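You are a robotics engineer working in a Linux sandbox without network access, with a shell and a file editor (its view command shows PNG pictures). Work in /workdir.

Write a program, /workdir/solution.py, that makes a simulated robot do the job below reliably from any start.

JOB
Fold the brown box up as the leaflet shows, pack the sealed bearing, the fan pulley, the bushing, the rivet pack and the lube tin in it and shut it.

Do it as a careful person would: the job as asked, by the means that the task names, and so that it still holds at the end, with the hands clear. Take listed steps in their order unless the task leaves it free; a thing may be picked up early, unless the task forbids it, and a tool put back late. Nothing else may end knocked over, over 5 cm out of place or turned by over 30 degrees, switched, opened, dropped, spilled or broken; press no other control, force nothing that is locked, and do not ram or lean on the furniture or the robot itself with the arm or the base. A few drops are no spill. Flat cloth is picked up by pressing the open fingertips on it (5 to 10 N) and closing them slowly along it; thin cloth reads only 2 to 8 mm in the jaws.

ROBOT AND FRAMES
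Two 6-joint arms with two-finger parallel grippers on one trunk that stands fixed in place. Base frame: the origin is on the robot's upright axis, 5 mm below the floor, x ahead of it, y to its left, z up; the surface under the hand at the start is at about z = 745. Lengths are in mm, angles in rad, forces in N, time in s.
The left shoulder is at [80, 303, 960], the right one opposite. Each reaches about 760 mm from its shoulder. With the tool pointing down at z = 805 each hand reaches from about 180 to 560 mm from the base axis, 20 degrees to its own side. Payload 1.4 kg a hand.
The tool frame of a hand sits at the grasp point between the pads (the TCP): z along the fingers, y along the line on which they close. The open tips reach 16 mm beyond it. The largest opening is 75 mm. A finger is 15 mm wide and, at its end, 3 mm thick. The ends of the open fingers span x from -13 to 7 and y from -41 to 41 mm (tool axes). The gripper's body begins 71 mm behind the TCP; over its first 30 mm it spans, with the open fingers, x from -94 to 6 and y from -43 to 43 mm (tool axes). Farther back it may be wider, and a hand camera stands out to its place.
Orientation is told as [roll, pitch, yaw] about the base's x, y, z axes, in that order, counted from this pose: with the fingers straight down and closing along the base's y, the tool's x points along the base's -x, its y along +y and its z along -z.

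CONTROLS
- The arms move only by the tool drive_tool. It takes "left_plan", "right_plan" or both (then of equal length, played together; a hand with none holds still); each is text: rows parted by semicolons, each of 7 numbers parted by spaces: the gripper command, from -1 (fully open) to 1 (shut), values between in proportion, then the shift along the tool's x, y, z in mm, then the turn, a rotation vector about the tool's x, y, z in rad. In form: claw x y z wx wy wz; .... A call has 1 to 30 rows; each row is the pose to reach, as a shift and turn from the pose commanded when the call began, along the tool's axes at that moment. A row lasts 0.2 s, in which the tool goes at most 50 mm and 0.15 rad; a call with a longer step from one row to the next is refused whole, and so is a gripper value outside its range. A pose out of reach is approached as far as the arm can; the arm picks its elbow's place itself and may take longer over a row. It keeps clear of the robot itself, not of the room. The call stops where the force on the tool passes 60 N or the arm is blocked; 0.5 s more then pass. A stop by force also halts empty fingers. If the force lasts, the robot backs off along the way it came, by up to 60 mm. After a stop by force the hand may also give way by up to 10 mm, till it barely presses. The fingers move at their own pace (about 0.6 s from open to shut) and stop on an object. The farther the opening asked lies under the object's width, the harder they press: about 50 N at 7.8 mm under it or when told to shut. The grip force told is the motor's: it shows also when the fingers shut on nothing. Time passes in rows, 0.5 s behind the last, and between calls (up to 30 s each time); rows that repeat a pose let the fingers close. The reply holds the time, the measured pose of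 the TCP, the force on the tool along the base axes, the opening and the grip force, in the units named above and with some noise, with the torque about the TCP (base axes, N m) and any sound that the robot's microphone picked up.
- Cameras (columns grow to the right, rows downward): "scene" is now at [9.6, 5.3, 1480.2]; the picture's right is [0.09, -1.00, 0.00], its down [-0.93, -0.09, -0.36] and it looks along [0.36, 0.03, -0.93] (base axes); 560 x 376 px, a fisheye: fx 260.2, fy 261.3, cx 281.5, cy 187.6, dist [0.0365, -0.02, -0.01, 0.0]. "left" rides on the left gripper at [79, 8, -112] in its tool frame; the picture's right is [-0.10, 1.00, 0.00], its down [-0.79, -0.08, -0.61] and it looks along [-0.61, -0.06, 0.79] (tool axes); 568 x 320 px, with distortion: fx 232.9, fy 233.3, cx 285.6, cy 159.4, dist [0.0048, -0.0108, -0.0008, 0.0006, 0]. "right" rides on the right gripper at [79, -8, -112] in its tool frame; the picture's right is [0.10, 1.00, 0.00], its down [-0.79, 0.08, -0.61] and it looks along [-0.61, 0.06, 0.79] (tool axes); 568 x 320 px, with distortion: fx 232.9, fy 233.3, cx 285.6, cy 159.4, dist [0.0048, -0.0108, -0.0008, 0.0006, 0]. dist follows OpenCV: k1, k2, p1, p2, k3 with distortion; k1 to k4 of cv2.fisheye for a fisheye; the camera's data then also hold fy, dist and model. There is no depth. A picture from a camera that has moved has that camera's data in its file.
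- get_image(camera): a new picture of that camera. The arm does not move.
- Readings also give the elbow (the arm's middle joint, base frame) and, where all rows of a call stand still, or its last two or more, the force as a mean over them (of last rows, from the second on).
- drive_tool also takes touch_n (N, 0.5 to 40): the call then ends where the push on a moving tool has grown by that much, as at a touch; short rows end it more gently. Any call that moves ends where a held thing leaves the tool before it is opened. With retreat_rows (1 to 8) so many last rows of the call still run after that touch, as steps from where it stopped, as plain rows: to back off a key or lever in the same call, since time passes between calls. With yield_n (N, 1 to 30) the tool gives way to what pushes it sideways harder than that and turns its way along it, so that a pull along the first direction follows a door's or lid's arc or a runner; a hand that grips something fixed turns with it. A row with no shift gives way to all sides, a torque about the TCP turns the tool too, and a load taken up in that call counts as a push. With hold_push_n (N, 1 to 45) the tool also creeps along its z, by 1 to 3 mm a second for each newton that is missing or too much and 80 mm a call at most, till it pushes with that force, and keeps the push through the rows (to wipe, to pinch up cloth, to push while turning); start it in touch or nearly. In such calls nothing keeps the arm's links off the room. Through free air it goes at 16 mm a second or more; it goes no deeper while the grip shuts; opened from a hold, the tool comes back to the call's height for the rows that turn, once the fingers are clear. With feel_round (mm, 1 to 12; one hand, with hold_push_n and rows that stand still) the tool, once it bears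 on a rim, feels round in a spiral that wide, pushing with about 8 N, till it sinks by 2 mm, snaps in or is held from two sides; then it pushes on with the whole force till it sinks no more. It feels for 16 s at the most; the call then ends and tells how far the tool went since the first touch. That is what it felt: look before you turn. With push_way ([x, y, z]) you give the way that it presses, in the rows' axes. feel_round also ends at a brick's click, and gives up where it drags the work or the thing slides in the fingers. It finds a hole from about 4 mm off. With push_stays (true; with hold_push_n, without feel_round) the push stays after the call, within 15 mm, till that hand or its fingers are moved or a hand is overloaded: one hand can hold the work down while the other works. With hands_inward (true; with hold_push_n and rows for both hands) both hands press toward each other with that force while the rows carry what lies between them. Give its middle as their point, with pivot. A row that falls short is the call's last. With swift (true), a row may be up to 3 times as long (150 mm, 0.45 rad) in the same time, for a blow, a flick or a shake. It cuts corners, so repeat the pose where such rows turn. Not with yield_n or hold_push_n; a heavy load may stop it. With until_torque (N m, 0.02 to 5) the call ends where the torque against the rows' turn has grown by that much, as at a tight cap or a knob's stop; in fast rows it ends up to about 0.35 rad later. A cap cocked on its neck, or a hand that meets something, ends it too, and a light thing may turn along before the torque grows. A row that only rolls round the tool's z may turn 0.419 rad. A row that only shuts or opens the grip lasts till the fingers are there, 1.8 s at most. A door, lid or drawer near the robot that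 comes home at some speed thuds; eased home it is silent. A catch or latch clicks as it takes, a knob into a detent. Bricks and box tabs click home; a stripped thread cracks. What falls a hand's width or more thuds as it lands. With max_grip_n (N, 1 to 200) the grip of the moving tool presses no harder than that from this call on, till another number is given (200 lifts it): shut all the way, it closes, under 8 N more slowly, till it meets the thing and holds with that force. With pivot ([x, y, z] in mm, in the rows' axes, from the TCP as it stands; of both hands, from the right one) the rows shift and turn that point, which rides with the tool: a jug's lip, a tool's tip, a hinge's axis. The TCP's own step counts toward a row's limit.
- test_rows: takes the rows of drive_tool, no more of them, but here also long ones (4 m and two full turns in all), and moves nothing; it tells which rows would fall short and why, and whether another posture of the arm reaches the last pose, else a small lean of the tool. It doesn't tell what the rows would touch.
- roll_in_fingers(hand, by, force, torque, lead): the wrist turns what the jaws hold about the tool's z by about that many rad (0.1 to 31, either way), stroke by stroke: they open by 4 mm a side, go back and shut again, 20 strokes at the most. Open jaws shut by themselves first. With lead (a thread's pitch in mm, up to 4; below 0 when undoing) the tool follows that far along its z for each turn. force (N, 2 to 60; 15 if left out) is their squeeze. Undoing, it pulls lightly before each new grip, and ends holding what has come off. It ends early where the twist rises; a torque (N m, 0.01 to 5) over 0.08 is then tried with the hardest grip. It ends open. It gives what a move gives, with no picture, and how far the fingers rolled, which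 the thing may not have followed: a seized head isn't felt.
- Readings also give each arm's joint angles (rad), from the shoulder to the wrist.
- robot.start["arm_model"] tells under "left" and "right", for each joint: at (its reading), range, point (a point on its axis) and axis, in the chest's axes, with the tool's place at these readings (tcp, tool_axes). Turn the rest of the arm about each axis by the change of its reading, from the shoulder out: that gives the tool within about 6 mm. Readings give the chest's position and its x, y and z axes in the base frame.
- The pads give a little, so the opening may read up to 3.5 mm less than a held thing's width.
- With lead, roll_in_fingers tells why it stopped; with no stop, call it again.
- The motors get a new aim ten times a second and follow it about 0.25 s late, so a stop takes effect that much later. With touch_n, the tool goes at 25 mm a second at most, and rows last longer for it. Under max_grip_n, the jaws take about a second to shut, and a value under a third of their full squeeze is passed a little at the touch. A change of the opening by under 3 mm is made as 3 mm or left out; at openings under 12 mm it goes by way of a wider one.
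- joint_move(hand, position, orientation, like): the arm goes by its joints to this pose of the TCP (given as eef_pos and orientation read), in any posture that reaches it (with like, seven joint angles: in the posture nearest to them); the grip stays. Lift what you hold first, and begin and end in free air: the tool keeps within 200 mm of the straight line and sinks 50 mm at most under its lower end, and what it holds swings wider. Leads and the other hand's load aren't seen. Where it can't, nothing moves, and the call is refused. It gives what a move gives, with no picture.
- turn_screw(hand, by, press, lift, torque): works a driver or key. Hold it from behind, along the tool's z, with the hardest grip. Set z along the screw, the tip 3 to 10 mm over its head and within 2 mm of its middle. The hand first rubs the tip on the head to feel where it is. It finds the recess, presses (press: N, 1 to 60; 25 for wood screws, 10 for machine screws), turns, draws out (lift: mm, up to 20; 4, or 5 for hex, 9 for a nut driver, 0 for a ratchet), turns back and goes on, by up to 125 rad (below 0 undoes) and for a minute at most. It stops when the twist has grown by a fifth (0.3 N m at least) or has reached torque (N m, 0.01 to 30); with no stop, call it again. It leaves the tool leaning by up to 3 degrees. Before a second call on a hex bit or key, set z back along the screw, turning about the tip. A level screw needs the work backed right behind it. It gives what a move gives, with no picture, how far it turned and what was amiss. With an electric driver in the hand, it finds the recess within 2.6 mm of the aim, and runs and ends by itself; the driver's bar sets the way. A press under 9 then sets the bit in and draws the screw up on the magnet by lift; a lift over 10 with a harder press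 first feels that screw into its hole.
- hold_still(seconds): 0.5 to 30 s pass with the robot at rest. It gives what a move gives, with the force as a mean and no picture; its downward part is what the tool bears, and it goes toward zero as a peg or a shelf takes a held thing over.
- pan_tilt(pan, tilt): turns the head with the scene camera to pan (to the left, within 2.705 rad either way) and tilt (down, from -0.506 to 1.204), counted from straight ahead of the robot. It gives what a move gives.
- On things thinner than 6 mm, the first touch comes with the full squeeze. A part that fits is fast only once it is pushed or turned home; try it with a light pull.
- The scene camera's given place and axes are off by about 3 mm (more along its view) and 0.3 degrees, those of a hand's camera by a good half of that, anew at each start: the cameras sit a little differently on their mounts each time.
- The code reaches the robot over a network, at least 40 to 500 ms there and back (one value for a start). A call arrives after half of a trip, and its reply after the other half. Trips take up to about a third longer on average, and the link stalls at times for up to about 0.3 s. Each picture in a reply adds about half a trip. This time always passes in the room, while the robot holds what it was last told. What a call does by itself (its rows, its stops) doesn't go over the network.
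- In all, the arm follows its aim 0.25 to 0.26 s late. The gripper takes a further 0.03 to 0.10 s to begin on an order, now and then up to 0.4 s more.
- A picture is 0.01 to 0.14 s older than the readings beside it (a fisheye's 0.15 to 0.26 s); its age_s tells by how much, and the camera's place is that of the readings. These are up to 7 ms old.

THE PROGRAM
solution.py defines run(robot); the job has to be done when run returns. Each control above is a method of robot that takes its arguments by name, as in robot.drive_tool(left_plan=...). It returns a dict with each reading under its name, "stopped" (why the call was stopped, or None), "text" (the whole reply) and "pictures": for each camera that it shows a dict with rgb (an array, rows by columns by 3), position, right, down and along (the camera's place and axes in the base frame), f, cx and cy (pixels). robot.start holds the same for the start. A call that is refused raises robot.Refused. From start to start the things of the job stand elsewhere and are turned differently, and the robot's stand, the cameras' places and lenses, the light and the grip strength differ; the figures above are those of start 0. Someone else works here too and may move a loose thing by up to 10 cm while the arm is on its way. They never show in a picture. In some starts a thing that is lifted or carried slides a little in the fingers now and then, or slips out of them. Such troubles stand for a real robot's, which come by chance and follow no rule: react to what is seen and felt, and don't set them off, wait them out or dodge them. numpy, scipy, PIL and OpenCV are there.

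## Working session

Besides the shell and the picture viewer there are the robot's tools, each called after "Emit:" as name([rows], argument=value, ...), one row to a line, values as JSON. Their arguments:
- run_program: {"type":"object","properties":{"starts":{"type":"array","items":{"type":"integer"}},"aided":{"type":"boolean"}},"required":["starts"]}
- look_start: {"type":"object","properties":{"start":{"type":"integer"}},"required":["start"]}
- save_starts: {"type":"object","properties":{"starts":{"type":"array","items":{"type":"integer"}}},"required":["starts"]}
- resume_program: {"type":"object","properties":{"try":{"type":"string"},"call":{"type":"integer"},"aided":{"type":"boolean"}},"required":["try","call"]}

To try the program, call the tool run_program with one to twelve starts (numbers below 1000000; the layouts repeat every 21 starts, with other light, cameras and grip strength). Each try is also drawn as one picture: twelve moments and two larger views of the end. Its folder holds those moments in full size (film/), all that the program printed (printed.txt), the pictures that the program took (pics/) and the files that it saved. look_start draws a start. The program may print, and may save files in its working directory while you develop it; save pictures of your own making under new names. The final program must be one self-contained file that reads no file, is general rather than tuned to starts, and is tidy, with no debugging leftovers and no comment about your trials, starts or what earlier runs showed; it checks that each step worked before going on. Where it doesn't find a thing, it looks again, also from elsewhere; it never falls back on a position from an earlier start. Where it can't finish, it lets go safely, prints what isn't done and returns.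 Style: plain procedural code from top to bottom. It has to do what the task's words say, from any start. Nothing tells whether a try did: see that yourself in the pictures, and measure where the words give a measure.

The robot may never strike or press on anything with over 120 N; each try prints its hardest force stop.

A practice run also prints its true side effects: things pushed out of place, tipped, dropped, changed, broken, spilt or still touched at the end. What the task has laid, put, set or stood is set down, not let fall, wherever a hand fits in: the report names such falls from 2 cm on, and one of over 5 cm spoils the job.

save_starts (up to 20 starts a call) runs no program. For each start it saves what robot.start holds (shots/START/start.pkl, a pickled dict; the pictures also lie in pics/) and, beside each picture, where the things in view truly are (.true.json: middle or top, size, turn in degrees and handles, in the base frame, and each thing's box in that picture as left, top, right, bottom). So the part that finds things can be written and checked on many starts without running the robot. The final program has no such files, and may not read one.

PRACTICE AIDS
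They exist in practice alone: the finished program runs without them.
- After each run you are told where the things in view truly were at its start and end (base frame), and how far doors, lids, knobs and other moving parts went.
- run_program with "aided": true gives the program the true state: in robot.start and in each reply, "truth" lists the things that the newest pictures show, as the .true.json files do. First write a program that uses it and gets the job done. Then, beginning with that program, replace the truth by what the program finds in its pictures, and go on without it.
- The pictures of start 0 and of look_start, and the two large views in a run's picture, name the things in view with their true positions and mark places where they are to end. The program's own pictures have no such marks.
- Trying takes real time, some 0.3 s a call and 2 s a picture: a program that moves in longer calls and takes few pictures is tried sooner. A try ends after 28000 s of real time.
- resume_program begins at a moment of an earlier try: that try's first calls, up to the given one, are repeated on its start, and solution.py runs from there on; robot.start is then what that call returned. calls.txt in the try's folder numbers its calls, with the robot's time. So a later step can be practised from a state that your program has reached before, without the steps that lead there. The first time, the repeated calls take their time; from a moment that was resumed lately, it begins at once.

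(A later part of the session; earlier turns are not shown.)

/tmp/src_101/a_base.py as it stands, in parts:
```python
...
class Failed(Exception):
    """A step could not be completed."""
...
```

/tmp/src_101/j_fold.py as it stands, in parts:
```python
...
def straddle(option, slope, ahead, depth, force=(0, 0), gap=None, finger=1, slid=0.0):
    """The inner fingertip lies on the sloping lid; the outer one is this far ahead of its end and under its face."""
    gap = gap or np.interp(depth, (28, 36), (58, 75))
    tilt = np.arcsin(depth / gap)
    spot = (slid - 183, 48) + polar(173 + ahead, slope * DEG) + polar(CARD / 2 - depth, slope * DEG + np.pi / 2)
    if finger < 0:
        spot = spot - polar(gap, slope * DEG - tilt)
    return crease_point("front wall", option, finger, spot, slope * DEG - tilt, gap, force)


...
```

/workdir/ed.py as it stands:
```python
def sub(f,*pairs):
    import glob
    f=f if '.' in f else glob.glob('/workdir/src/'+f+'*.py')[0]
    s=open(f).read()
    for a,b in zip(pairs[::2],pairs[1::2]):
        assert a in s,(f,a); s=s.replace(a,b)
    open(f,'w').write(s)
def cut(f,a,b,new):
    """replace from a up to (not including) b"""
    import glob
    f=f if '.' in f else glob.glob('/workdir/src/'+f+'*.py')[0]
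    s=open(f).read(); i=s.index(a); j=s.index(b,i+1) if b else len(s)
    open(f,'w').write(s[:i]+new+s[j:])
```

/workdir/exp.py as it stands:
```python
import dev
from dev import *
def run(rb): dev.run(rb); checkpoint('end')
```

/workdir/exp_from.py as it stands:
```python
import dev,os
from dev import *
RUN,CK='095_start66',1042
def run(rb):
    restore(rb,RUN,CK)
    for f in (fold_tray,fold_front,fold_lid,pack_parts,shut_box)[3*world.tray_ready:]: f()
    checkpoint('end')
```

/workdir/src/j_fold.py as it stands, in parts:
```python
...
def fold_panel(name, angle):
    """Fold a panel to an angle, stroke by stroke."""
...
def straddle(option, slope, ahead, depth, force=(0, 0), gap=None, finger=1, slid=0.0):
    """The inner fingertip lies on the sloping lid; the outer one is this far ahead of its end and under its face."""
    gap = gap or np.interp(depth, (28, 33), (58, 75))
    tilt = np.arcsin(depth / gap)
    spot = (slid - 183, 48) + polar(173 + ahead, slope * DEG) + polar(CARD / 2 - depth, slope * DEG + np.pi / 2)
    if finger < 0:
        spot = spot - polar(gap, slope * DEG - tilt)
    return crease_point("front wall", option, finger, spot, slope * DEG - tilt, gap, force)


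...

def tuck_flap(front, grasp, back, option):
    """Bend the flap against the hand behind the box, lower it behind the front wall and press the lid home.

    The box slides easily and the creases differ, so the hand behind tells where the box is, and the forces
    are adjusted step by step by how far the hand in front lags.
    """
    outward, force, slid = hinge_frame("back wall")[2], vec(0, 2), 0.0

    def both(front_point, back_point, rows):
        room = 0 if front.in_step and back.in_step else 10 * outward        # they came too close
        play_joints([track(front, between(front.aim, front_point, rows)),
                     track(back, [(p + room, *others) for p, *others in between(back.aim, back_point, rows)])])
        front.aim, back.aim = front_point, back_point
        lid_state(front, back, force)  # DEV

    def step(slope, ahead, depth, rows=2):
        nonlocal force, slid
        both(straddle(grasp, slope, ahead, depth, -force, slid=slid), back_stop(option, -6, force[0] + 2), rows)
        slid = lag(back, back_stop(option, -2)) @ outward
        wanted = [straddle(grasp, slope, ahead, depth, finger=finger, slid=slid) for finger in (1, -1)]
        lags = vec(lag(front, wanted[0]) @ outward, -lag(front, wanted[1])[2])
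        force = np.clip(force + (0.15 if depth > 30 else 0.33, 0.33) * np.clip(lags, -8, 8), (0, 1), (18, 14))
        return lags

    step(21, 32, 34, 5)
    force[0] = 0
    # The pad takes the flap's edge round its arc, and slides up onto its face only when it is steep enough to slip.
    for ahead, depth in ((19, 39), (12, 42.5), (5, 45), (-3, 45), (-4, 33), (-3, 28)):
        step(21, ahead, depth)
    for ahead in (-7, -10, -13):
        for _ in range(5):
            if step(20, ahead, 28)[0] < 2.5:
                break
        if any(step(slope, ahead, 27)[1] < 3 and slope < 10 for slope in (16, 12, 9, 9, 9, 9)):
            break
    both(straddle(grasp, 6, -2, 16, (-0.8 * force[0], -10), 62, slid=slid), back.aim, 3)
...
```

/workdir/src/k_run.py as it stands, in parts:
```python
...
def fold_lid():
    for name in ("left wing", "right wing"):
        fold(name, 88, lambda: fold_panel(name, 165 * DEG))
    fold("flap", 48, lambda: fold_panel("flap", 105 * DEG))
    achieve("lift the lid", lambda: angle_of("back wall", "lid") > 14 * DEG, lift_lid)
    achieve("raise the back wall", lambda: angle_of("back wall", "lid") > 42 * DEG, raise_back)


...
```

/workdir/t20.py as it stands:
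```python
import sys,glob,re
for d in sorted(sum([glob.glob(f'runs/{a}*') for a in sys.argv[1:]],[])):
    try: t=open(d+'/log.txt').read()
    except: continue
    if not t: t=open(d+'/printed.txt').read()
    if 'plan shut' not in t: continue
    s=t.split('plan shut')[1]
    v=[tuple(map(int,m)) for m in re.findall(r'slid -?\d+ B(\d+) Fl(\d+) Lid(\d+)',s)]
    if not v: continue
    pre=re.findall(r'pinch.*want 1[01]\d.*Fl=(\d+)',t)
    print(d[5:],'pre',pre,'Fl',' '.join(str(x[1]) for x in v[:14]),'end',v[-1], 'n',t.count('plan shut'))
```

```bash
cd /workdir && sed -n 200,340p src/h_carry.py; sed -n 1,135p src/e_move.py; sed "s/^RUN,CK=.*/RUN,CK='101_start94',1086/" exp_from.py > exp.py
```

```text
    if norm(miss) > 6:
        move(arm, shifted(arm.aim, 5 * EZ))
        touch_down(arm, (*base_of(part) + miss, *posture), gap, 4)
    width = min(grip(arm, 0.0, 12 if part.name == "rivet pack" else 30) for _ in range(2))
    log("width", width)  # DEV
    if abs(width + 1 - part.size[1]) > 11:
        raise Failed("the jaws did not get the %s" % part.name)
    arm.load = world.parts.pop(part.name)
    arm.load.yaw -= posture[0]
    return width


def follow_box(arm, put):
    """Look whether the box has shifted under a hand that has come with a part, and adjust its place for it."""
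    (origin, R), yaw = box_pose(), world.x[POSE][2]
    spot = (put[:3] - origin) @ R
    look(arm)
    put = *box_point(*spot), put[3] + world.x[POSE][2] - yaw, put[4]
    move(arm, grasp_point(put, 0.0, 26), step=10)
    return put


def transfer(part, arm, pick, put, path):
    """Pick a part up and set it down as planned."""
    log("carry", max(p[0][2] for p in path) - table_height())  # DEV
    width = pick_up(arm, part, pick)
    move(arm, shifted(arm.aim, 18 * EZ), *path, step=30)
    if arm.read_gap > 0.7 * width:
        put = follow_box(arm, put) if in_box(vec(*put[:3])) else put
        touch_down(arm, put, 0.0, 3)
    show(arm, "put", fingertip(0, pick[4]))  # DEV
    if arm.read_gap < 0.7 * width:
        raise Failed("the %s slipped from the jaws" % part.name)
    part, arm.load = arm.load, None
    part.centre, part.yaw = np.r_[tool_point(arm, PAD)[:2], put[2] + part.size[2] / 2], part.yaw + put[3]
    world.parts[part.name] = part
    grip(arm, min(arm.read_gap + 9, 75), 20)
    move(arm, shifted(arm.aim, 25 * EZ), shifted(arm.aim, 55 * EZ), shifted(arm.aim, 70 * EZ, 75.0), step=10, hold=1)
    if in_box(part.centre):
        look(arm)
    world.parts[part.name] = look_for(arm, part, 20) or part
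    rest(arm)


def hook_point(part, arm, option, share, press):
    """The shut fingertips stand behind a part, or on it, and have drawn it by this share of the option's length."""
    length, heading, tilt, roll, on_top = option
    R, way = hand_axes(unit(cross(EZ, part.centre - arm.shoulder)), tilt) @ turn(EZ, roll), blend(EX, EY, heading)
    start = part.size[2] * EZ if on_top else 5 * EZ - (rim_distance(part, heading) + 12 + 8 * np.cos(tilt)) * way
    return place(base_of(part) + start + share * length * way, R, vec(0, 0, 16) - np.sign(R[2]) * [6, 3, 0], 0.0,
                 press * (on_top * ((share > 0) * way - 1.7 * EZ) - EZ))


def plan_drag(part):
    """The arm and the option for drawing a part to a handier distance, or None."""
    arm, obstacles = nearest_arm(part), card_blocks() + part_blocks(part.name) + fixed_blocks()
    room = min(part.size[0] / 2 + 10, distance(base_of(part), obstacles) + 5)

    def keys(*option):
        return [shifted(hook_point(part, arm, option, 0, 0), 55 * EZ)] \
            + [hook_point(part, arm, option, share, 3) for share in (0, 1)]

    def cost(length, heading, tilt=0, roll=0, on_top=0):
        gain = awkwardness(arm, part.centre) - awkwardness(arm, part.centre + length * blend(EX, EY, heading))
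        return (120 - gain) / 200 + abs(tilt) / 2 + abs(roll) / 8 + 0.6 * on_top

    options = []
    for length, heading in product((45, 80, 120), HEADINGS):
        way = base_of(part) + np.linspace(15, length - 10, 5)[:, None] * blend(EX, EY, heading)
        if cost(length, heading) < 0.5 and distance(way, obstacles).min() > room \
                and off_table(way[-1]) < -50 and not in_box(part.centre):
            options += product([length], [heading], vec(-20, 10, 30, 42, 50, 57, 64, 70) * DEG,
                               vec(-100, -75, -45, 0, 45, 75, 100) * DEG, (0, 1))
    found = options and ranked(options, keys, cost, [arm], part_blocks(part.name))
    return found[0][1:] if found else None


def drag(part, arm, option):
    """Hook a part that the jaws cannot take, and draw it along as planned."""
    travel(arm, shifted(hook_point(part, arm, option, 0, 0), 55 * EZ))
    part = confirm(arm, part, part)
    above, down, *drawn, eased = (hook_point(part, arm, option, *stage)
                                  for stage in ((0, 0), (0, 5), (0.1, 4), (1, 4), (0.9, 0)))
    move(arm, above, down, step=7, hold=1, max_grip_n=20)
    show(arm, "hook", arm.aim[3][3:])  # DEV
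    move(arm, *drawn, eased, shifted(eased, 55 * EZ), step=7)
    part.centre = part.centre + (option[0] - 12) * blend(EX, EY, option[1])
    rest(arm)


def make_room(needed):
    """Put the loose parts that lie in these blocks aside; returns whether that could be done."""
    x = world.x.copy()
    x[POSE], x[CREASES] = world.work_pose, 0
    work_place = [block(point, (0, 0, 0)) for point in card_points(x, SLAB_POINTS[::4], SLAB_PANEL[::4])] + needed
    for name in loose_parts():
        part = world.parts[name]
        if distance(base_of(part) + 5 * EZ, needed) < part.size[0] / 2:
            plan = plan_transfer(part, spots_on_table(
                part, lambda bases: np.maximum(130 - distance(bases, work_place), 0) / 100
                + norm(bases - part.centre) / 600, needed))
            if not plan:
                world.unmovable.add(name)
                return False
            log("park", name, plan[0].hand[0], vec(*plan[1]), vec(*plan[2]))  # DEV
            transfer(part, *plan)
    return True


def take_stock(check_contents=False):
    """With both arms at rest, see how the box and the parts stand."""
    def sort_out():
        world.packed |= {part.name for part in world.parts.values()
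                         if room_inside(part.centre + outline_of(part, part.yaw)) > -8 and world.tray_ready}

    sort_out()
    view = look()[0]
    for name in sorted(world.packed) if check_contents else ():
        if all(find_part(view, name, base_of(world.parts[name]), 25, ground).score < 0.36
               for ground in (CARD_COLOUR, TABLE_COLOUR)):
            log("UNPACKED", name)  # DEV
            world.packed.remove(name)
            del world.parts[name]
    note_parts(best_set(scan_table(view, loose_parts())))
    search_parts()
    sort_out()


def plan_packing(part):
    """How to put a part in the box, or else to bring it nearer to that: an action and its plan, which may be None."""
    arm, handy = world.front_arm, box_point(190 * world.front_arm.side, 60, 0)
    limit = min(awkwardness(arm, part.centre) - 20, 110)
    plan = plan_transfer(part, spots_in_box(part)) or plan_transfer(part, spots_on_table(
        part, lambda bases: np.where(awkwardness(arm, bases) < max(limit, 50), norm(bases - handy) / 400, np.inf),
        [block(part.centre, (0, 0, 0), pad=10)]))
    return (transfer, plan) if plan else (drag, plan_drag(part))


# ---------------------------------------------------------------- motion

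REST_JOINTS = vec(-0.15, -0.45, 2.25, 1.25, np.pi / 2, 0)


def call(name, **arguments):
    reply = getattr(world.robot, name)(**arguments)
    if "left_eef_pos" in reply:
        for arm in world.arms:
            read_arm(arm, reply)
    world.clicks += str(reply.get("heard")).count("click")
    world.last = reply  # DEV
    note_truth(reply)  # DEV
    [log("HEARD", line) for line in reply["text"].split("\n") if re.search("sound|hear|click|thud", line)]  # DEV
    return reply


def friction_lead(arm, load, way):
    """How far the command has to run ahead for each joint to move the given way."""
    learnt = np.where(way > 0, arm.extra[0], arm.extra[1])
    return way * (FRICTION + LOAD_FRICTION * np.abs(load)) + learnt


def plan_commands(arm, joints, gaps, forces):
    """Joint commands that allow for friction, sag and the force to be exerted."""
    weight, push = joint_loads(arm, joints, forces)
    push = push / np.maximum(strain(arm, joints, push), 1)[:, None]
    at, way, run, ways = true_joints(arm), arm.way, np.zeros(6), []
    for q, rising in zip(joints, np.diff(norm(push), prepend=np.inf) > 0.5):
        moving = np.abs(q - at) > 0.0015
        run = np.where(moving, np.where(np.sign(q - at) == way, run, 0) + np.abs(q - at), run)
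        way = np.where(moving, np.sign(q - at), 0 if rising else way)
        at = np.where(moving, q, at)
        ways.append(way)
    lead = friction_lead(arm, weight + push, np.array(ways)) + push / STIFFNESS
    read = joints - joint_error(world.x[arm.cal], weight + STIFFNESS * lead)
    low = np.maximum(arm.limits[:, 0] + 0.01, [-3, -3, FOREARM_BEND + 0.1, -3, 0, -3])
    commands = np.c_[np.clip(read + lead, low, arm.limits[:, 1] - 0.01), gaps]
    return SimpleNamespace(commands=commands, way=way, run=run, read=read[-1])


def send_rows(arms, commands, **options):
    """Play joint commands (rows by arms by 7) in one call; returns how many of them were played."""
    plans = {}
    for k, arm in enumerate(arms):
        (p0, R0), (p, R) = chain(arm, arm.command)[:2], chain(arm, commands[:, k, :6])[:2]
        rows = np.c_[np.clip(1 - commands[:, k, 6] / 37.5, -1, 1), (p - p0) @ R0, rotvec(R0.T @ R)]
        plans[arm.hand + "_plan"] = ";".join(" ".join("%.5f" % v for v in row) for row in rows)
    reply = call("drive_tool", **plans, **options)
    why = reply["stopped"] or " ".join(reply[key] for key in reply if "out of reach" in key)
    row = re.search(r"row (\d+)", why)
    played = min(int(row[1]), len(commands)) if row else len(commands)
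    for k, arm in enumerate(arms):
        arm.command, arm.gap = commands[played - 1, k, :6], commands[played - 1, k, 6]
        arm.in_step &= not why
    why and log("CUT", why)  # DEV
    if reply["stopped"] or re.search(r"short by \d\d", why):
        recover(arms, reply["stopped"])
    return played if reply["stopped"] else len(commands)


def wait(seconds):
    stopped = call("hold_still", seconds=seconds)["stopped"]
    if stopped:
        recover(world.arms, stopped)


def recover(arms, stopped):
    """Take up the commands again after a call fell short. A stop resets both arms; only a lost touch is harmless."""
    reply = call("hold_still", seconds=1)
    for arm in world.arms if stopped else arms:
        recover_command(arm, reply)
    if stopped and ("left the tool" not in stopped or any(arm.load for arm in arms)):
        raise Failed("a move was cut short: " + stopped)


def recover_command(arm, reply):
    """After a stop, work out the pose that the robot now aims at from the force that it reads."""
    p, _, points, axes = chain(arm, arm.q)
    torque = 1e-3 * cross(axes, p - points) @ reply[arm.hand + "_contact_force"] \
        + axes @ reply[arm.hand + "_wrist_torque"]
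    arm.command, arm.in_step = arm.q - torque / STIFFNESS, False
    arm.aim = here(arm)


def send_commands(arms, commands, **options):
    """Play joint commands, with as many rows between them and in as many calls as it takes."""
    while len(commands):
        knots = np.concatenate([[[np.r_[arm.command, arm.gap] for arm in arms]], commands])
        size = np.abs(np.diff(knots[..., :6], axis=0)).max((1, 2)) / 0.2
        for k, arm in enumerate(arms):
            p, R = chain(arm, knots[:, k, :6])[:2]
            size = np.maximum.reduce([size, norm(np.diff(p, axis=0)) / 47,
                                      norm(rotvec(inverse(R[:-1]) @ R[1:])) / 0.142])
        rows = np.concatenate([np.linspace(a, b, int(s) + 2)[1:] for a, b, s in zip(knots, knots[1:], size)])
        commands = rows[send_rows(arms, rows[:30], **options):]


def play_joints(tracks, hold=0, free=False, **options):
    """Follow (arm, joints, gaps, forces) tracks together. Free moves also teach the joint friction."""
    arms = [track[0] for track in tracks]
    plans = [plan_commands(*track) for track in tracks]
    rows = np.arange(max(len(plan.commands) for plan in plans) + hold)
    send_commands(arms, np.stack([plan.commands.take(rows, 0, mode="clip") for plan in plans], 1), **options)
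    for arm, plan in zip(arms, plans):
        arm.way = plan.way
        if free and arm.in_step:
            change = 0.4 * np.clip(plan.read - arm.q, -0.02, 0.02) * (plan.run > 0.03)
            arm.extra = arm.extra + [change * (plan.way > 0), change * (plan.way < 0)]


def track(arm, path):
    p, R, gaps, forces = (values[0] for values in stack([path]))
    joints = true_joints_for(arm, p, R)
    if joint_margin(arm, joints).min() < -0.2:
        raise Failed("a pose is out of the %s arm's reach" % arm.hand)
    return arm, joints, gaps, forces


def play(arm, path, **options):
    """Follow a path of (position, axes, gap, force) points, one every 0.2 s."""
    play_joints([track(arm, path)], **options)
    arm.aim = path[-1]


def place(point, R, tool, gap, force=np.zeros(3)):
    """The path point that has this point of the tool at that point of the room."""
    return point - R @ tool, R, gap, np.r_[force, tool]


def between(start, end, count):
    turning = rotvec(end[1] @ start[1].T)
    shares = np.arange(1, count + 1) / count
    gaps = start[2] + (end[2] - start[2]) * shares
    gaps *= (gaps > 12) | (end[2] > 0)                  # the jaws skip small orders, so they are shut in one step
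```

Emit:
resume_program(try="101_start94", call=1086, aided=true)

```text
start 94: the program ran to its end; ended at 2349 s after 40 calls; force stops 0; side effects: none; picture: runs/102_start94/film.png
truly, at the start (base frame, mm): brown box middle [435.0, -360.0, 749.0], turned -17.0 degrees; sealed bearing middle [453.0, -648.0, 755.0], turned 94.0 degrees; brown box inside top [436.0, -358.0, 751.0], turned -17.0 degrees; fan pulley middle [166.0, -566.0, 759.0], turned 131.0 degrees; bushing middle [131.0, -488.0, 756.0], turned -67.0 degrees; rivet pack middle [706.0, -101.0, 758.0], turned 49.0 degrees; lube tin middle [604.0, 75.0, 758.0], turned 180.0 degrees; brown box left front ear middle [281.0, -435.0, 749.0], turned to -0.0 degrees (shut 90.0, open 0.0); brown box inner wall middle [385.0, -522.0, 749.0], turned to 0.0 degrees (shut 90.0, open 0.0); brown box wall top middle [393.0, -497.0, 749.0], turned to -0.0 degrees (shut 90.0, open 0.0); brown box front wall middle [401.0, -470.0, 749.0], turned to -0.0 degrees (shut 90.0, open 0.0); brown box left side middle [315.0, -322.0, 749.0], turned to 0.0 degrees (shut 90.0, open 0.0); brown box right front ear middle [520.0, -509.0, 749.0], turned to -0.0 degrees (shut 90.0, open 0.0)
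truly, at the end (base frame, mm): brown box middle [430.0, -237.0, 749.0], turned -20.0 degrees; brown box left side middle [335.0, -202.0, 773.0], turned to 89.9 degrees (shut 90.0, open 0.0); brown box left lid wing middle [344.0, -201.0, 780.0], turned to 99.7 degrees (shut 90.0, open 0.0); brown box wall top middle [400.0, -320.0, 798.0], turned to 79.7 degrees (shut 90.0, open 0.0); brown box lid flap middle [403.0, -312.0, 780.0], turned to 87.6 degrees (shut 90.0, open 0.0); brown box front wall middle [399.0, -323.0, 773.0], turned to 89.5 degrees (shut 90.0, open 0.0); brown box inner wall middle [401.0, -317.0, 775.0], turned to 99.3 degrees (shut 90.0, open 0.0); brown box lid middle [433.0, -230.0, 798.0], turned to 91.9 degrees (shut 90.0, open 0.0); brown box left back ear middle [391.0, -128.0, 773.0], turned to 89.4 degrees (shut 90.0, open 0.0); brown box back wall middle [462.0, -150.0, 773.0], turned to 87.4 degrees (shut 90.0, open 0.0); brown box right side middle [525.0, -272.0, 773.0], turned to 90.7 degrees (shut 90.0, open 0.0)
truly, parts that move: brown box left front ear turns from 90 (shut) to 0 (open) degrees: -0 at the start, -13 to 139.3 on the way, 89.6 at the end; brown box inner wall turns from 90 (shut) to 0 (open) degrees: 0 at the start, -0.4 to 118.9 on the way, 99.3 at the end; brown box wall top turns from 90 (shut) to 0 (open) degrees: -0 at the start, -1.8 to 81.3 on the way, 79.7 at the end; brown box front wall turns from 90 (shut) to 0 (open) degrees: -0 at the start, -0.1 to 91 on the way, 89.5 at the end; brown box left side turns from 90 (shut) to 0 (open) degrees: 0 at the start, 0 to 140.8 on the way, 89.9 at the end; brown box right front ear turns from 90 (shut) to 0 (open) degrees: -0 at the start, -11.7 to 140.5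 on the way, 89.6 at the end; brown box left back ear turns from 90 (shut) to 0 (open) degrees: 0 at the start, -13 to 156.6 on the way, 89.4 at the end; brown box back wall turns from 90 (shut) to 0 (open) degrees: -0 at the start, -0.7 to 90.6 on the way, 87.4 at the end
```

```bash
cd /workdir; cat runs/102_start94/log.txt | cut -c1-140 | head -40
```

```text
## 1086 shut the lid t0
plan shut [0. -1. 0.2] [0. -1. -0.4]
L1091 0.85 Ls89 Rs89 Lfe90 Rfe90 Lbe93 Rbe95 F86(90) T82 I98 B33 Lid18(10) Fl53 Lw102 Rw98(101) @433,-224,-22 err-1,-6,2,1
L1095 0.93 Lbe93 B93 Lid60(63) err3,-1,2,0
 [0. 2.] f -105,90 -31,98 F -2,1 | b -1,98,47 F 5,1 | slid 6 B90 Fl55 Lid67
 [0. 1.8] f -104,81 -30,94 F 1,1 | b -1,100,46 F 3,1 | slid 6 B90 Fl54 Lid69
 [0.6 1.3] f -101,76 -27,92 F -2,3 | b -2,98,45 F 5,2 | slid 6 B90 Fl59 Lid70
 [1.2 1. ] f -95,71 -23,91 F -1,3 | b -2,99,45 F 2,2 | slid 6 B90 Fl70 Lid70
 [1.8 1. ] f -87,70 -15,91 F -4,2 | b -0,100,43 F -1,0 | slid 6 B89 Fl83 Lid69
 [2.5 1.8] f -78,91 -4,103 F -6,7 | b 0,103,44 F 6,-2 | slid -3 B84 Fl83 Lid68
CUT stopped in row 2 (right hand): the held thing left the tool; the commanded pose is now the measured one
 [3.2 4.4] f -62,83 -5,92 F -2,1 | b -2,98,45 F 1,1 | slid 8 B90 Fl125 Lid65
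 [0.5 4.6] f -65,77 -8,88 F 3,1 | b 6,106,51 F -4,-1 | slid 10 B90 Fl124 Lid67
 [0. 4.4] f -67,71 -10,84 F -1,5 | b -3,112,48 F -0,-0 | slid 10 B90 Fl124 Lid70
 [1.3 5.3] f -64,59 -9,76 F -1,5 | b 3,109,48 F 1,1 | slid 8 B86 Fl124 Lid79
 [0.4 6.2] f -66,50 -11,70 F -1,7 | b -2,109,42 F -1,0 | slid 8 B86 Fl124 Lid82
 [0. 7.] f -70,53 -9,68 F -3,8 | b 4,102,50 F 4,0 | slid -1 B86 Fl118 Lid82
 [0. 7.] f -85,50 -13,45 F 1,9 | b 5,99,46 F -2,-0 | slid 6 B90 Fl88 Lid92
 [0. 7.] f -85,52 -13,45 F 2,8 | b 2,98,51 F 4,-0 | slid 9 B90 Fl89 Lid92
 [0. 7.] f -88,60 -16,51 F 1,-2 | b 4,106,49 F 2,0 | slid 13 B87 Fl88 Lid92
 [0. 7.] f -86,110 -13,102 F 1,-2 | b 4,106,49 F 3,0 | slid 13 B87 Fl88 Lid92
L1126 0.89 B88 Lid90 Fl85(88) @432,-239,-20
## 1126 end t2348
```

```bash
cd /workdir && cat > /tmp/e.py <<'E'
from ed import *
sub('j_fold','((19, 39), (12, 42.5), (5, 45), (-3, 45), (-4, 33), (-3, 28))','((19, 39), (11, 43), (3, 45), (-5, 45), (-13, 44), (-11, 39), (-8, 33))')
E
./py /tmp/e.py
```

```text
(no output)
```

Emit:
resume_program(try="101_start94", call=1086, aided=true)

```text
start 94: the program ran to its end; ended at 2518 s after 133 calls; force stops 0; side effects: none; picture: runs/103_start94/film.png
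truly, at the start (base frame, mm): brown box middle [435.0, -360.0, 749.0], turned -17.0 degrees; sealed bearing middle [453.0, -648.0, 755.0], turned 94.0 degrees; brown box inside top [436.0, -358.0, 751.0], turned -17.0 degrees; fan pulley middle [166.0, -566.0, 759.0], turned 131.0 degrees; bushing middle [131.0, -488.0, 756.0], turned -67.0 degrees; rivet pack middle [706.0, -101.0, 758.0], turned 49.0 degrees; lube tin middle [604.0, 75.0, 758.0], turned 180.0 degrees; brown box left front ear middle [281.0, -435.0, 749.0], turned to -0.0 degrees (shut 90.0, open 0.0); brown box inner wall middle [385.0, -522.0, 749.0], turned to 0.0 degrees (shut 90.0, open 0.0); brown box wall top middle [393.0, -497.0, 749.0], turned to -0.0 degrees (shut 90.0, open 0.0); brown box front wall middle [401.0, -470.0, 749.0], turned to -0.0 degrees (shut 90.0, open 0.0); brown box left side middle [315.0, -322.0, 749.0], turned to 0.0 degrees (shut 90.0, open 0.0); brown box right front ear middle [520.0, -509.0, 749.0], turned to -0.0 degrees (shut 90.0, open 0.0)
truly, at the end (base frame, mm): brown box left side middle [327.0, -254.0, 773.0], turned to 90.5 degrees (shut 90.0, open 0.0); brown box left lid wing middle [335.0, -252.0, 778.0], turned to 99.5 degrees (shut 90.0, open 0.0); brown box wall top middle [415.0, -356.0, 798.0], turned to 79.5 degrees (shut 90.0, open 0.0); brown box lid flap middle [416.0, -347.0, 777.0], turned to 87.0 degrees (shut 90.0, open 0.0); brown box inner wall middle [416.0, -352.0, 775.0], turned to 99.5 degrees (shut 90.0, open 0.0); brown box front wall middle [415.0, -359.0, 773.0], turned to 89.5 degrees (shut 90.0, open 0.0); brown box lid middle [428.0, -261.0, 797.0], turned to 92.7 degrees (shut 90.0, open 0.0); brown box back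 wall middle [440.0, -176.0, 773.0], turned to 87.4 degrees (shut 90.0, open 0.0); brown box right side middle [528.0, -281.0, 773.0], turned to 90.7 degrees (shut 90.0, open 0.0)
truly, parts that move: brown box left front ear turns from 90 (shut) to 0 (open) degrees: -0 at the start, -0 to -0 on the way, -0 at the end; brown box inner wall turns from 90 (shut) to 0 (open) degrees: 0 at the start, 0 to 99.5 on the way, 99.5 at the end; brown box wall top turns from 90 (shut) to 0 (open) degrees: -0 at the start, -0 to 79.7 on the way, 79.5 at the end; brown box front wall turns from 90 (shut) to 0 (open) degrees: -0 at the start, -0 to 89.5 on the way, 89.5 at the end; brown box left side turns from 90 (shut) to 0 (open) degrees: 0 at the start, 0 to 90.6 on the way, 90.5 at the end; brown box right front ear turns from 90 (shut) to 0 (open) degrees: -0 at the start, -0 to -0 on the way, -0 at the end; brown box left back ear turns from 90 (shut) to 0 (open) degrees: 91.7 at the start, 88.5 to 91.7 on the way, 89.5 at the end; brown box left lid wing turns from 90 (shut) to 0 (open) degrees: 99.9 at the start, 99.5 to 99.9 on the way, 99.5 at the end
```

```bash
cd /workdir; cat runs/103_start94/log.txt | cut -c1-140 | sed -n 4,40p;  sed "s/^RUN,CK=.*/RUN,CK='101_start81',838/" exp_from.py > exp.py
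```

```text
L1095 0.93 Lbe93 B90 Lid63 err2,-4,2,0
 [0. 2.] f -100,92 -25,100 F -2,2 | b -1,100,49 F 5,1 | slid 10 B90 Fl55 Lid66
 [0. 2.4] f -103,80 -29,93 F 0,1 | b 1,101,48 F 1,0 | slid 10 B90 Fl54 Lid69
 [0.4 1.6] f -99,76 -25,92 F -1,2 | b 2,101,48 F 3,1 | slid 10 B90 Fl60 Lid70
 [1.2 1.2] f -91,72 -19,91 F -2,3 | b 0,104,45 F -1,1 | slid 10 B86 Fl69 Lid74
 [2.3 1.3] f -77,69 -5,90 F -4,3 | b 0,104,45 F 4,1 | slid 10 B85 Fl90 Lid73
 [2.5 1.9] f -74,71 -2,90 F -6,4 | b -0,105,45 F 6,0 | slid 9 B85 Fl94 Lid72
 [3.4 3.7] f -68,77 6,93 F -7,5 | b -1,104,44 F 7,2 | slid 7 B84 Fl100 Lid70
 [3.3 6.3] f -65,86 9,97 F -8,9 | b 0,106,44 F 3,1 | slid 7 B84 Fl100 Lid68
 [2.9 8.9] f -63,72 -4,84 F -3,4 | b 1,100,44 F 2,1 | slid 7 B90 Fl125 Lid69
 [0.3 7.2] f -65,64 -8,79 F 1,3 | b 5,101,44 F -3,-1 | slid 8 B90 Fl125 Lid72
 [0. 6.4] f -65,55 -9,73 F 1,3 | b 6,102,47 F 4,-0 | slid 10 B90 Fl124 Lid76
 [0. 6.3] f -66,47 -12,67 F 1,5 | b 7,103,47 F 3,-0 | slid 11 B90 Fl124 Lid79
 [0. 6.2] f -68,51 -7,67 F -4,8 | b 4,105,45 F 1,-1 | slid 9 B86 Fl117 Lid83
 [0. 6.2] f -80,53 -6,45 F -1,11 | b 3,98,49 F 6,2 | slid 26 B90 Fl89 Lid92
 [0. 6.2] f -80,54 -6,45 F -1,5 | b -5,105,21 F 3,6 | slid 28 B90 Fl89 Lid92
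 [0. 6.2] f -77,58 -2,50 F -1,-2 | b -5,105,21 F 1,7 | slid 28 B90 Fl89 Lid92
 [0. 6.2] f -75,107 -1,99 F 0,-2 | b -5,105,20 F -1,5 | slid 28 B90 Fl89 Lid92
L1124 0.89 Lbe93(88) B45(52) Lid65(56) Fl69 @422,-255,-19
## 1124 shut the lid t2345
slide [440. -200. -13.]
choose slide the box r ['left side',1.0,0.0,-60.0,1.0,0.7] 0.45
L1136 0.90 @441,-202,-14
plan shut [0. -1. 0.2] [0. -1. -0.4]
L1145 0.90 B76(84) Lid77(70) @443,-211,-13 err1,-8,2,1
 [0. 2.] f -92,86 -18,94 F 0,1 | b -0,108,47 F 5,0 | slid 19 B85 Fl70 Lid74
 [0. 1.] f -91,79 -18,92 F 1,-0 | b -3,113,36 F 3,0 | slid 19 B85 Fl70 Lid75
 [0.6 1. ] f -83,75 -10,93 F -0,2 | b 2,112,40 F -2,-1 | slid 19 B85 Fl73 Lid73
 [0.6 1. ] f -78,70 -6,90 F -1,2 | b 2,110,43 F -2,-2 | slid 19 B85 Fl83 Lid74
 [0.6 1. ] f -75,68 -3,89 F -2,3 | b 2,110,44 F 2,-2 | slid 17 B85 Fl86 Lid74
 [1.3 1.2] f -76,69 -3,89 F -5,4 | b -0,108,45 F 0,0 | slid 9 B85 Fl86 Lid74
 [2.5 2.6] f -73,81 1,95 F -8,6 | b -1,109,45 F 11,4 | slid 7 B84 Fl86 Lid71
 [3.7 5.2] f -52,75 23,82 F -6,5 | b -0,108,45 F 11,2 | slid 18 B85 Fl122 Lid72
 [2.5 4.4] f -50,74 10,86 F 0,0 | b 1,109,45 F -2,-1 | slid 22 B85 Fl126 Lid73
 [0. 3.5] f -53,67 4,82 F 0,4 | b -4,116,44 F -2,-1 | slid 24 B87 Fl128 Lid74
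 [0. 3.7] f -55,60 1,78 F 1,3 | b -2,115,47 F 1,-2 | slid 24 B88 Fl128 Lid75
 [0. 5.2] f -54,50 0,71 F 1,4 | b -5,116,44 F -3,-1 | slid 24 B87 Fl128 Lid80
```

```bash
cd /workdir; ./py t20.py 08 09 2>&1 | cut -c1-140 | tail -32; ls -d /tmp/src_*
```

```text
086_start47 pre [] Fl 56 57 50 34 27 27 26 24 23 21 19 19 19 23 end (91, 35, 68) n 1
087_start47 pre [] Fl 56 56 56 58 62 68 73 83 95 115 127 127 142 140 end (89, 124, 46) n 1
088_start47 pre [] Fl 56 58 72 94 115 111 110 109 98 89 89 89 88 end (90, 88, 92) n 1
089_start57 pre ['96'] Fl 56 56 59 81 114 112 104 104 104 88 89 89 89 end (91, 89, 92) n 1
089_start58 pre ['82'] Fl 47 48 66 98 105 107 107 108 103 89 89 88 88 end (90, 88, 92) n 1
089_start62 pre ['94'] Fl 54 54 57 77 116 115 105 105 101 86 87 87 87 end (90, 87, 92) n 1
093_start42 pre ['97'] Fl 56 56 65 93 114 109 105 105 95 87 89 89 86 end (88, 86, 94) n 1
093_start48 pre ['98'] Fl 57 57 67 95 109 112 110 109 100 end (89, 100, 87) n 1
093_start59 pre ['96'] Fl 55 56 59 80 120 116 105 104 95 89 89 89 89 end (90, 89, 92) n 1
093_start61 pre ['82'] Fl 47 50 62 94 118 116 110 110 109 89 89 89 88 end (90, 88, 92) n 1
095_start65 pre ['94'] Fl 55 55 67 85 105 110 106 106 103 88 88 88 88 end (90, 88, 92) n 1
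095_start67 pre ['93'] Fl 54 54 54 54 54 54 54 54 end (91, 54, 79) n 6
095_start68 pre ['95'] Fl 55 60 62 82 107 112 114 114 106 89 89 89 89 end (91, 89, 92) n 1
095_start69 pre ['96'] Fl 56 56 61 90 118 106 106 107 97 89 end (90, 89, 92) n 1
095_start70 pre ['94'] Fl 54 56 66 89 104 111 105 105 101 86 89 88 88 end (90, 88, 92) n 1
095_start71 pre ['102'] Fl 59 59 68 89 103 106 109 113 109 89 89 89 89 end (91, 89, 92) n 1
096_start67 pre [] Fl 54 54 67 100 99 111 138 138 138 137 137 137 137 137 end (85, 82, 64) n 1
097_start67 pre [] Fl 54 54 52 72 80 108 116 118 118 104 88 88 88 88 end (91, 88, 92) n 1
099_start66 pre [] Fl 51 51 50 63 93 116 126 126 126 121 94 93 89 89 end (87, 88, 91) n 1
/tmp/src_095
/tmp/src_098
/tmp/src_100
/tmp/src_101
```

```bash
cd /workdir && sed -n '/^def straddle/,/^def front_stop/p;/^    step(21/,/^    for press/p' /tmp/src_095/j_fold.py | cut -c1-150; for r in 095_start67 096_start67 095_start68; do echo == $r; sed -n '/plan shut/,$p' runs/$r/log.txt | cut -c1-130 | head -14; done
```

```text
def straddle(option, slope, ahead, depth, force=(0, 0), gap=58.0, finger=1, slid=0.0):
    """The inner fingertip lies on the sloping lid; the outer one is this far ahead of its end and under its face."""
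    tilt = np.arcsin(depth / gap)
    spot = (slid - 183, 48) + polar(173 + ahead, slope * DEG) + polar(CARD / 2 - depth, slope * DEG + np.pi / 2)
    if finger < 0:
        spot = spot - polar(gap, slope * DEG - tilt)
    return crease_point("front wall", option, finger, spot, slope * DEG - tilt, gap, force)


def front_stop(option, away=0.0, height=30.0):
    step(21, 32, 25, 5)
    force[0] = 0
    for ahead in (16, 6, -2):
        step(21, ahead, 28)
    for ahead in (-7, -10, -13):
        for _ in range(5):
            if step(20, ahead, 28)[0] < 2.5:
                break
        if any(step(slope, ahead, 27)[1] < 3 and slope < 10 for slope in (16, 12, 9, 9, 9, 9)):
            break
    both(straddle(grasp, 6, -2, 16, (-0.8 * force[0], -10), 62, slid=slid), back.aim, 3)
    for press in (14, 19, 24):
== 095_start67
plan shut [0. 1. 0.7] [20. 1. 0.4]
L952 0.85 err-2,2,2,0
L956 0.95 B90 Lid61 err2,2,2,0
 [0. 2.] f -110,94 -52,98 F 3,1 | b -2,100,48 F 3,3 | slid 0 B90 Fl54 Lid71
 [0. 1.] f -96,89 -39,97 F -0,2 | b -1,99,48 F 3,1 | slid 0 B90 Fl54 Lid70
 [0.8 1. ] f -84,88 -27,96 F -5,0 | b -2,99,48 F 5,1 | slid 0 B91 Fl54 Lid74
 [0.7 1.2] f -81,83 -24,91 F -5,1 | b -2,99,48 F 4,1 | slid 0 B91 Fl54 Lid77
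 [2.1 1. ] f -77,80 -20,88 F -2,3 | b -2,100,48 F 5,2 | slid 0 B91 Fl54 Lid79
 [3.5 1. ] f -78,79 -21,87 F -8,1 | b -1,100,49 F 8,4 | slid 0 B91 Fl54 Lid79
 [5.3 1. ] f -79,79 -21,87 F -10,1 | b -1,100,49 F 10,3 | slid 0 B91 Fl54 Lid79
 [7.4 1. ] f -79,79 -21,87 F -9,1 | b -1,100,48 F 10,3 | slid 0 B91 Fl54 Lid79
CUT stopped in row 2 (left hand): the arm was blocked (hand on something outside); the commanded pose is now the measured one
TROUBLE a move was cut short: stopped in row 2 (left hand): the arm was blocked (hand on something outside); the commanded pose is
L981 0.95 B48(51) Lid53(48) Fl49(54) Lw92 Rw85(92) @424,7,199
== 096_start67
== 095_start68
plan shut [0. -1. 0.3] [0. -1. -0.4]
L1050 0.92 B85(91) Lid69(65)
 [0. 2.] f -112,97 -54,101 F 4,1 | b 3,102,53 F 4,2 | slid -2 B90 Fl55 Lid70
 [0. 1.] f -93,92 -35,99 F -0,3 | b 2,102,53 F 4,3 | slid 6 B90 Fl60 Lid68
 [0.2 1. ] f -92,87 -34,93 F -2,3 | b 3,102,53 F 5,2 | slid 6 B90 Fl62 Lid70
 [2.8 1. ] f -81,83 -24,90 F -7,1 | b 3,102,53 F 5,1 | slid 6 B90 Fl82 Lid71
 [4.8 1. ] f -73,79 -15,88 F -5,3 | b 3,103,52 F 8,4 | slid 6 B90 Fl107 Lid72
 [5.6 1. ] f -73,68 -16,79 F -2,1 | b 3,102,53 F 10,7 | slid 6 B91 Fl112 Lid76
 [5.9 1. ] f -74,57 -18,73 F -2,0 | b 3,102,53 F 10,7 | slid 6 B91 Fl114 Lid80
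 [6.2 1. ] f -74,48 -19,67 F -5,2 | b 4,102,53 F 9,8 | slid 6 B91 Fl114 Lid82
 [6.4 1. ] f -76,49 -15,60 F -10,7 | b 5,103,53 F 10,5 | slid 9 B91 Fl106 Lid83
 [6.4 1. ] f -80,50 -6,43 F -2,8 | b 4,102,52 F 6,2 | slid 25 B90 Fl89 Lid92
 [6.4 1. ] f -81,51 -7,43 F 2,8 | b 4,101,52 F 4,1 | slid 25 B91 Fl89 Lid92
 [6.4 1. ] f -84,58 -10,49 F 0,-2 | b 4,102,49 F 2,3 | slid 25 B91 Fl89 Lid92
```

```bash
cd /workdir && cat > /tmp/t.py <<'E'
import glob,re
for d in sorted(glob.glob('runs/08[89]*')+glob.glob('runs/09[35]*')):
    try: t=open(d+'/log.txt').read()
    except: continue
    if 'plan shut' not in t: continue
    s=t.split('plan shut')[1]
    v=re.findall(r'\[([\d.]+) +([\d.]+) *\] f (-?\d+),(\d+).*Fl(\d+) Lid(\d+)',s)
    print(d[5:],s[:14],' '.join('%s/%s:%s'%(x[0],x[1],x[4]) for x in v[3:11]))
E
./py /tmp/t.py; grep -n "most_push\|edge_push" src/*.py | head -4; grep -n "SimpleNamespace(" -A4 src/a_base.py src/g_look.py | head -40
```

```text
089_start57  [0. -1. 0.3]  3.2/1.:81 5.3/1.:114 4.1/1.6:112 3./1.8:104 3.4/1.2:104 3.7/1.1:104 3.7/1.1:88 3.7/1.1:89
089_start58  [0. -1. 0.3]  4.5/1.:98 4.2/1.:105 4.3/1.2:107 4.3/1.:107 4.3/1.:108 4.3/1.:103 4.3/1.:89 4.3/1.:89
089_start62  [0. -1. 0.3]  3.4/1.:77 6./1.:116 4.8/1.4:115 3.5/1.6:105 3.7/1.1:105 3.8/1.:101 3.8/1.:86 3.8/1.:87
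093_start42  [0. -1. 0.3]  3.5/1.:93 4.4/1.:114 3.5/1.1:109 3.3/1.8:105 3.7/2.4:105 3.9/1.8:95 3.9/1.8:87 3.9/1.8:89
093_start48  [0. -1. 0.3]  3.4/1.:95 3.9/1.6:109 3.7/2.1:112 3.2/2.4:110 3./2.:109 3.3/2.:100
093_start59  [0. -1. 0.2]  3.4/1.:80 5.9/1.:120 4./2.2:116 2.7/1.7:105 2.8/1.1:104 3./1.1:95 3./1.1:89 3./1.1:89
093_start61  [0. -1. 0.5]  5./1.:94 5.7/1.4:118 4.8/2.2:116 4.1/1.8:110 4.3/1.:110 4.7/1.:109 4.7/1.:89 4.7/1.:89
095_start65  [0. -1. 0.3]  2.5/1.:85 4./1.:105 4.2/1.:110 3.7/1.:106 4./1.:106 4.3/1.:103 4.3/1.:88 4.3/1.:88
095_start67  [0. 1. 0.7] [ 0.7/1.2:54 2.1/1.:54 3.5/1.:54 5.3/1.:54 7.4/1.:54
095_start68  [0. -1. 0.3]  2.8/1.:82 4.8/1.:107 5.6/1.:112 5.9/1.:114 6.2/1.:114 6.4/1.:106 6.4/1.:89 6.4/1.:89
095_start69  [0. -1. 0.3]  3.5/1.:90 4.5/1.:118 2.8/1.7:106 3.3/1.:106 3.5/1.:107 3.4/1.:97 3.4/1.:89
095_start70  [0. -1. 0.3]  2.9/1.:89 4./1.:104 4.4/1.:111 3.5/1.:105 3.7/1.:105 3.8/1.5:101 3.8/1.5:86 3.8/1.5:89
095_start71  [0. -1. 0.3]  2.2/1.:89 3.4/1.1:103 4.1/1.2:106 4.7/1.:109 4.7/1.:113 4.2/1.5:109 4.2/1.5:89 4.2/1.5:89
src/f_see.py:262:    world.edge_push, world.most_push, world.strokes = 3.0, 11.0, {name: [0] for name in PANELS}
src/j_fold.py:113:    outward, push = hinge_frame(name)[2], world.edge_push
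src/j_fold.py:133:        world.most_push = max(push - 2, -2)
src/j_fold.py:134:    world.edge_push = min(push + 3 * (flat and arm.in_step and (slid < -9 or not reached)), world.most_push)
src/a_base.py:18:world = SimpleNamespace()
src/a_base.py-19-
src/a_base.py-20-
src/a_base.py-21-class Failed(Exception):
src/a_base.py-22-    """A step could not be completed."""
```

```bash
cd /workdir && cat > /tmp/e.py <<'E'
from ed import *
sub('j_fold','np.interp(depth, (28, 33), (58, 75))','np.interp(depth, (28, 36), (58, 75))')
s=open('src/j_fold.py').read()
a=s.index("    step(21, 32, 34, 5)"); b=s.index("    both(straddle(grasp, 6, -2, 16")
s=s[:a]+'''    def lower(ahead):
        return any(all(step(20, ahead, 28) < (2.5, 15)) for _ in range(4)) \\
            and any(step(slope, ahead, 27)[1] < 3 and slope < 10 for slope in (16, 12, 9, 9, 9, 9))

    step(21, 32, 27, 5)
    for path in FLAP_PATHS:
        force[0] = 0
        for ahead, depth in path:
            step(21, ahead, depth)
        if lower(-7) or force[0] < 7 and lower(-11):
            break
        force[:] = 0, 1
        step(21, 32, 34, 5)
    else:
        raise Failed("the flap does not go in")
'''+s[b:]
s=s.replace('''def tuck_flap(front, grasp''','''# The outer fingertip pushes on the flap's face; if it slides up there, it reaches deeper and takes the flap's edge.
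FLAP_PATHS = ((16, 28), (6, 28), (-2, 28)), ((19, 39), (11, 39), (4, 33), (-2, 28))


def tuck_flap(front, grasp''')
open('src/j_fold.py','w').write(s)
sub('k_run','fold_panel("flap", 105 * DEG)','fold_panel("flap", 107 * DEG)')
E
./py /tmp/e.py; grep "^## " runs/095_start67/log.txt | tail -8; sed -n 135,250p src/e_move.py
```

```text
## 925 pack the rivet pack t2185
## 947 shut the lid t2235
## 981 shut the lid t2304
## 1076 shut the lid t2472
## 1125 shut the lid t2568
## 1162 shut the lid t2655
## 1196 shut the lid t2736
## 1230 end t2819
    gaps *= (gaps > 12) | (end[2] > 0)                  # the jaws skip small orders, so they are shut in one step
    return [(start[0] + (end[0] - start[0]) * t, rot(turning * t) @ start[1], gap, start[3] + (end[3] - start[3]) * t)
            for t, gap in zip(shares, gaps)]


def through(start, points, step):
    """A path from a start (left out) through the points, in steps of about this length."""
    path = [start]
    for end in points:
        last = path[-1]
        size = max(norm(end[0] - last[0]), 80 * norm(rotvec(end[1] @ last[1].T))) / step
        path += between(last, end, int(max(size, norm(end[3][:3] - last[3][:3]) / 9)) + 1)
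    return path[1:]


def here(arm):
    return (*tool_pose(arm), arm.gap, NO_FORCE)


def lag(arm, point):
    """How far the tool's working spot is from where a path point has it."""
    return point[0] + point[1] @ point[3][3:] - tool_point(arm, point[3][3:])


def shifted(point, shift, gap=None):
    return point[0] + shift, point[1], point[2] if gap is None else gap, np.r_[0, 0, 0, point[3][3:]]


def move(arm, *points, step=15.0, **options):
    play(arm, through(arm.aim, points, step), **options)


def grip(arm, gap, force):
    """Work the fingers alone; returns the opening that they come to."""
    rows = np.array([[np.r_[arm.command, gap]]] * 5)
    rows[0, 0, 5] -= 0.008 * (arm.way[5] or 1)          # a row that moves does not wait for the jaws
    send_rows([arm], rows, max_grip_n=force)
    arm.aim = (*arm.aim[:2], gap, arm.aim[3])
    return arm.read_gap


def joint_line(knots, step):
    return np.concatenate([np.linspace(a, b, int(np.abs(b - a).max() / step) + 2)[1:]
                           for a, b in zip(knots, knots[1:])])


def find_route(arm, start, goal, gap, blocks):
    """Joint-space corners of a clear route; near its ends it may pass as close as they lie."""
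    ends = np.array([start, goal])
    room, tips = clearance(arm, ends, gap, blocks), true_chain(arm, ends)[0]

    def clear(a, b):
        q = joint_line([a, b], 0.04)
        away = norm(true_chain(arm, q)[0][:, None] - tips)
        wanted = np.minimum((np.minimum(room, 12) - 4 + 0.2 * away).min(1), 25)
        return (clearance(arm, q, gap, blocks) > wanted).all()

    if clear(start, goal):
        return [start, goal]
    lifts = [np.zeros(6), vec(0, -0.2, 0.05, 0.1, 0, 0), vec(0, -0.45, 0.15, 0.15, 0, 0)]
    firsts, lasts = ([q for q in (np.clip(end + lift, *(arm.limits + [0.15, -0.15]).T) for lift in lifts)
                      if clear(end, q)] for end in ends)
    random = np.random.default_rng(0)
    for spread in (0, 0.2, 0.4, 0.7):
        vias = start + (goal - start) * random.uniform(0.2, 0.8, (60, 1)) \
            + spread * (random.normal(size=(60, 6)) - [0, 1.2, 0, 0, 0, 0])
        vias = vias[(joint_margin(arm, vias) > 0.1) & (clearance(arm, vias, gap, blocks) > 30)]
        middles = [[q] for q in sorted(vias, key=lambda q: norm(q - ends).sum())[:12]] if spread else [[]]
        for middle, first, last in product(middles, firsts, lasts):
            knots = [first] + middle + [last]
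            if all(clear(a, b) for a, b in zip(knots, knots[1:])):
                return [start] + knots + [goal]
    raise Failed("the %s arm has no clear route" % arm.hand)


def travel_joints(arm, goal, gap=None):
    gap = arm.gap if gap is None else gap
    route = find_route(arm, true_joints(arm), goal, max(gap, arm.read_gap), everything_but(arm))
    joints = joint_line(route, 0.01)
    p, R = true_chain(arm, joints)[:2]
    steps = np.maximum.reduce([norm(np.diff(p, axis=0)) / 40, np.abs(np.diff(joints, axis=0)).max(1) / 0.16,
                               norm(np.diff(R, axis=0).reshape(-1, 9)) / 0.17])
    rows = np.r_[np.nonzero(np.diff(np.floor(np.r_[0, np.cumsum(steps)] + 0.5)))[0], -1]
    play_joints([(arm, joints[rows], np.full(len(rows), gap), NO_FORCE)], hold=1, free=True)
    arm.aim = (p[-1], R[-1], gap, NO_FORCE)


def travel(arm, point):
    """Go to a point in free air by a clear route."""
    travel_joints(arm, true_joints_for(arm, *point[:2]), point[2])
    if not arm.in_step:
        take_control(arm)
        move(arm, shifted(point, 0), hold=1)


def at_rest(arm):
    return np.abs(true_joints(arm) - REST_JOINTS).max() < 0.15


def rest(arm):
    if not at_rest(arm):
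        travel_joints(arm, REST_JOINTS)
    if not arm.in_step:
        take_control(arm)


def take_control(arm):
    """Make the robot's own idea of the commanded pose known, by commanding the present one."""
    p, R = arm.read_p + 5 * EZ, arm.read_R
    call("joint_move", hand=arm.hand, position=p.tolist(), like=np.insert(arm.q, 2, 0).tolist(),
         orientation=Rotation.from_matrix(R @ TOOL_DOWN).as_euler("xyz").tolist())
    arm.command, arm.in_step = solve_joints(arm, p, R), True
    arm.aim = here(arm)
```

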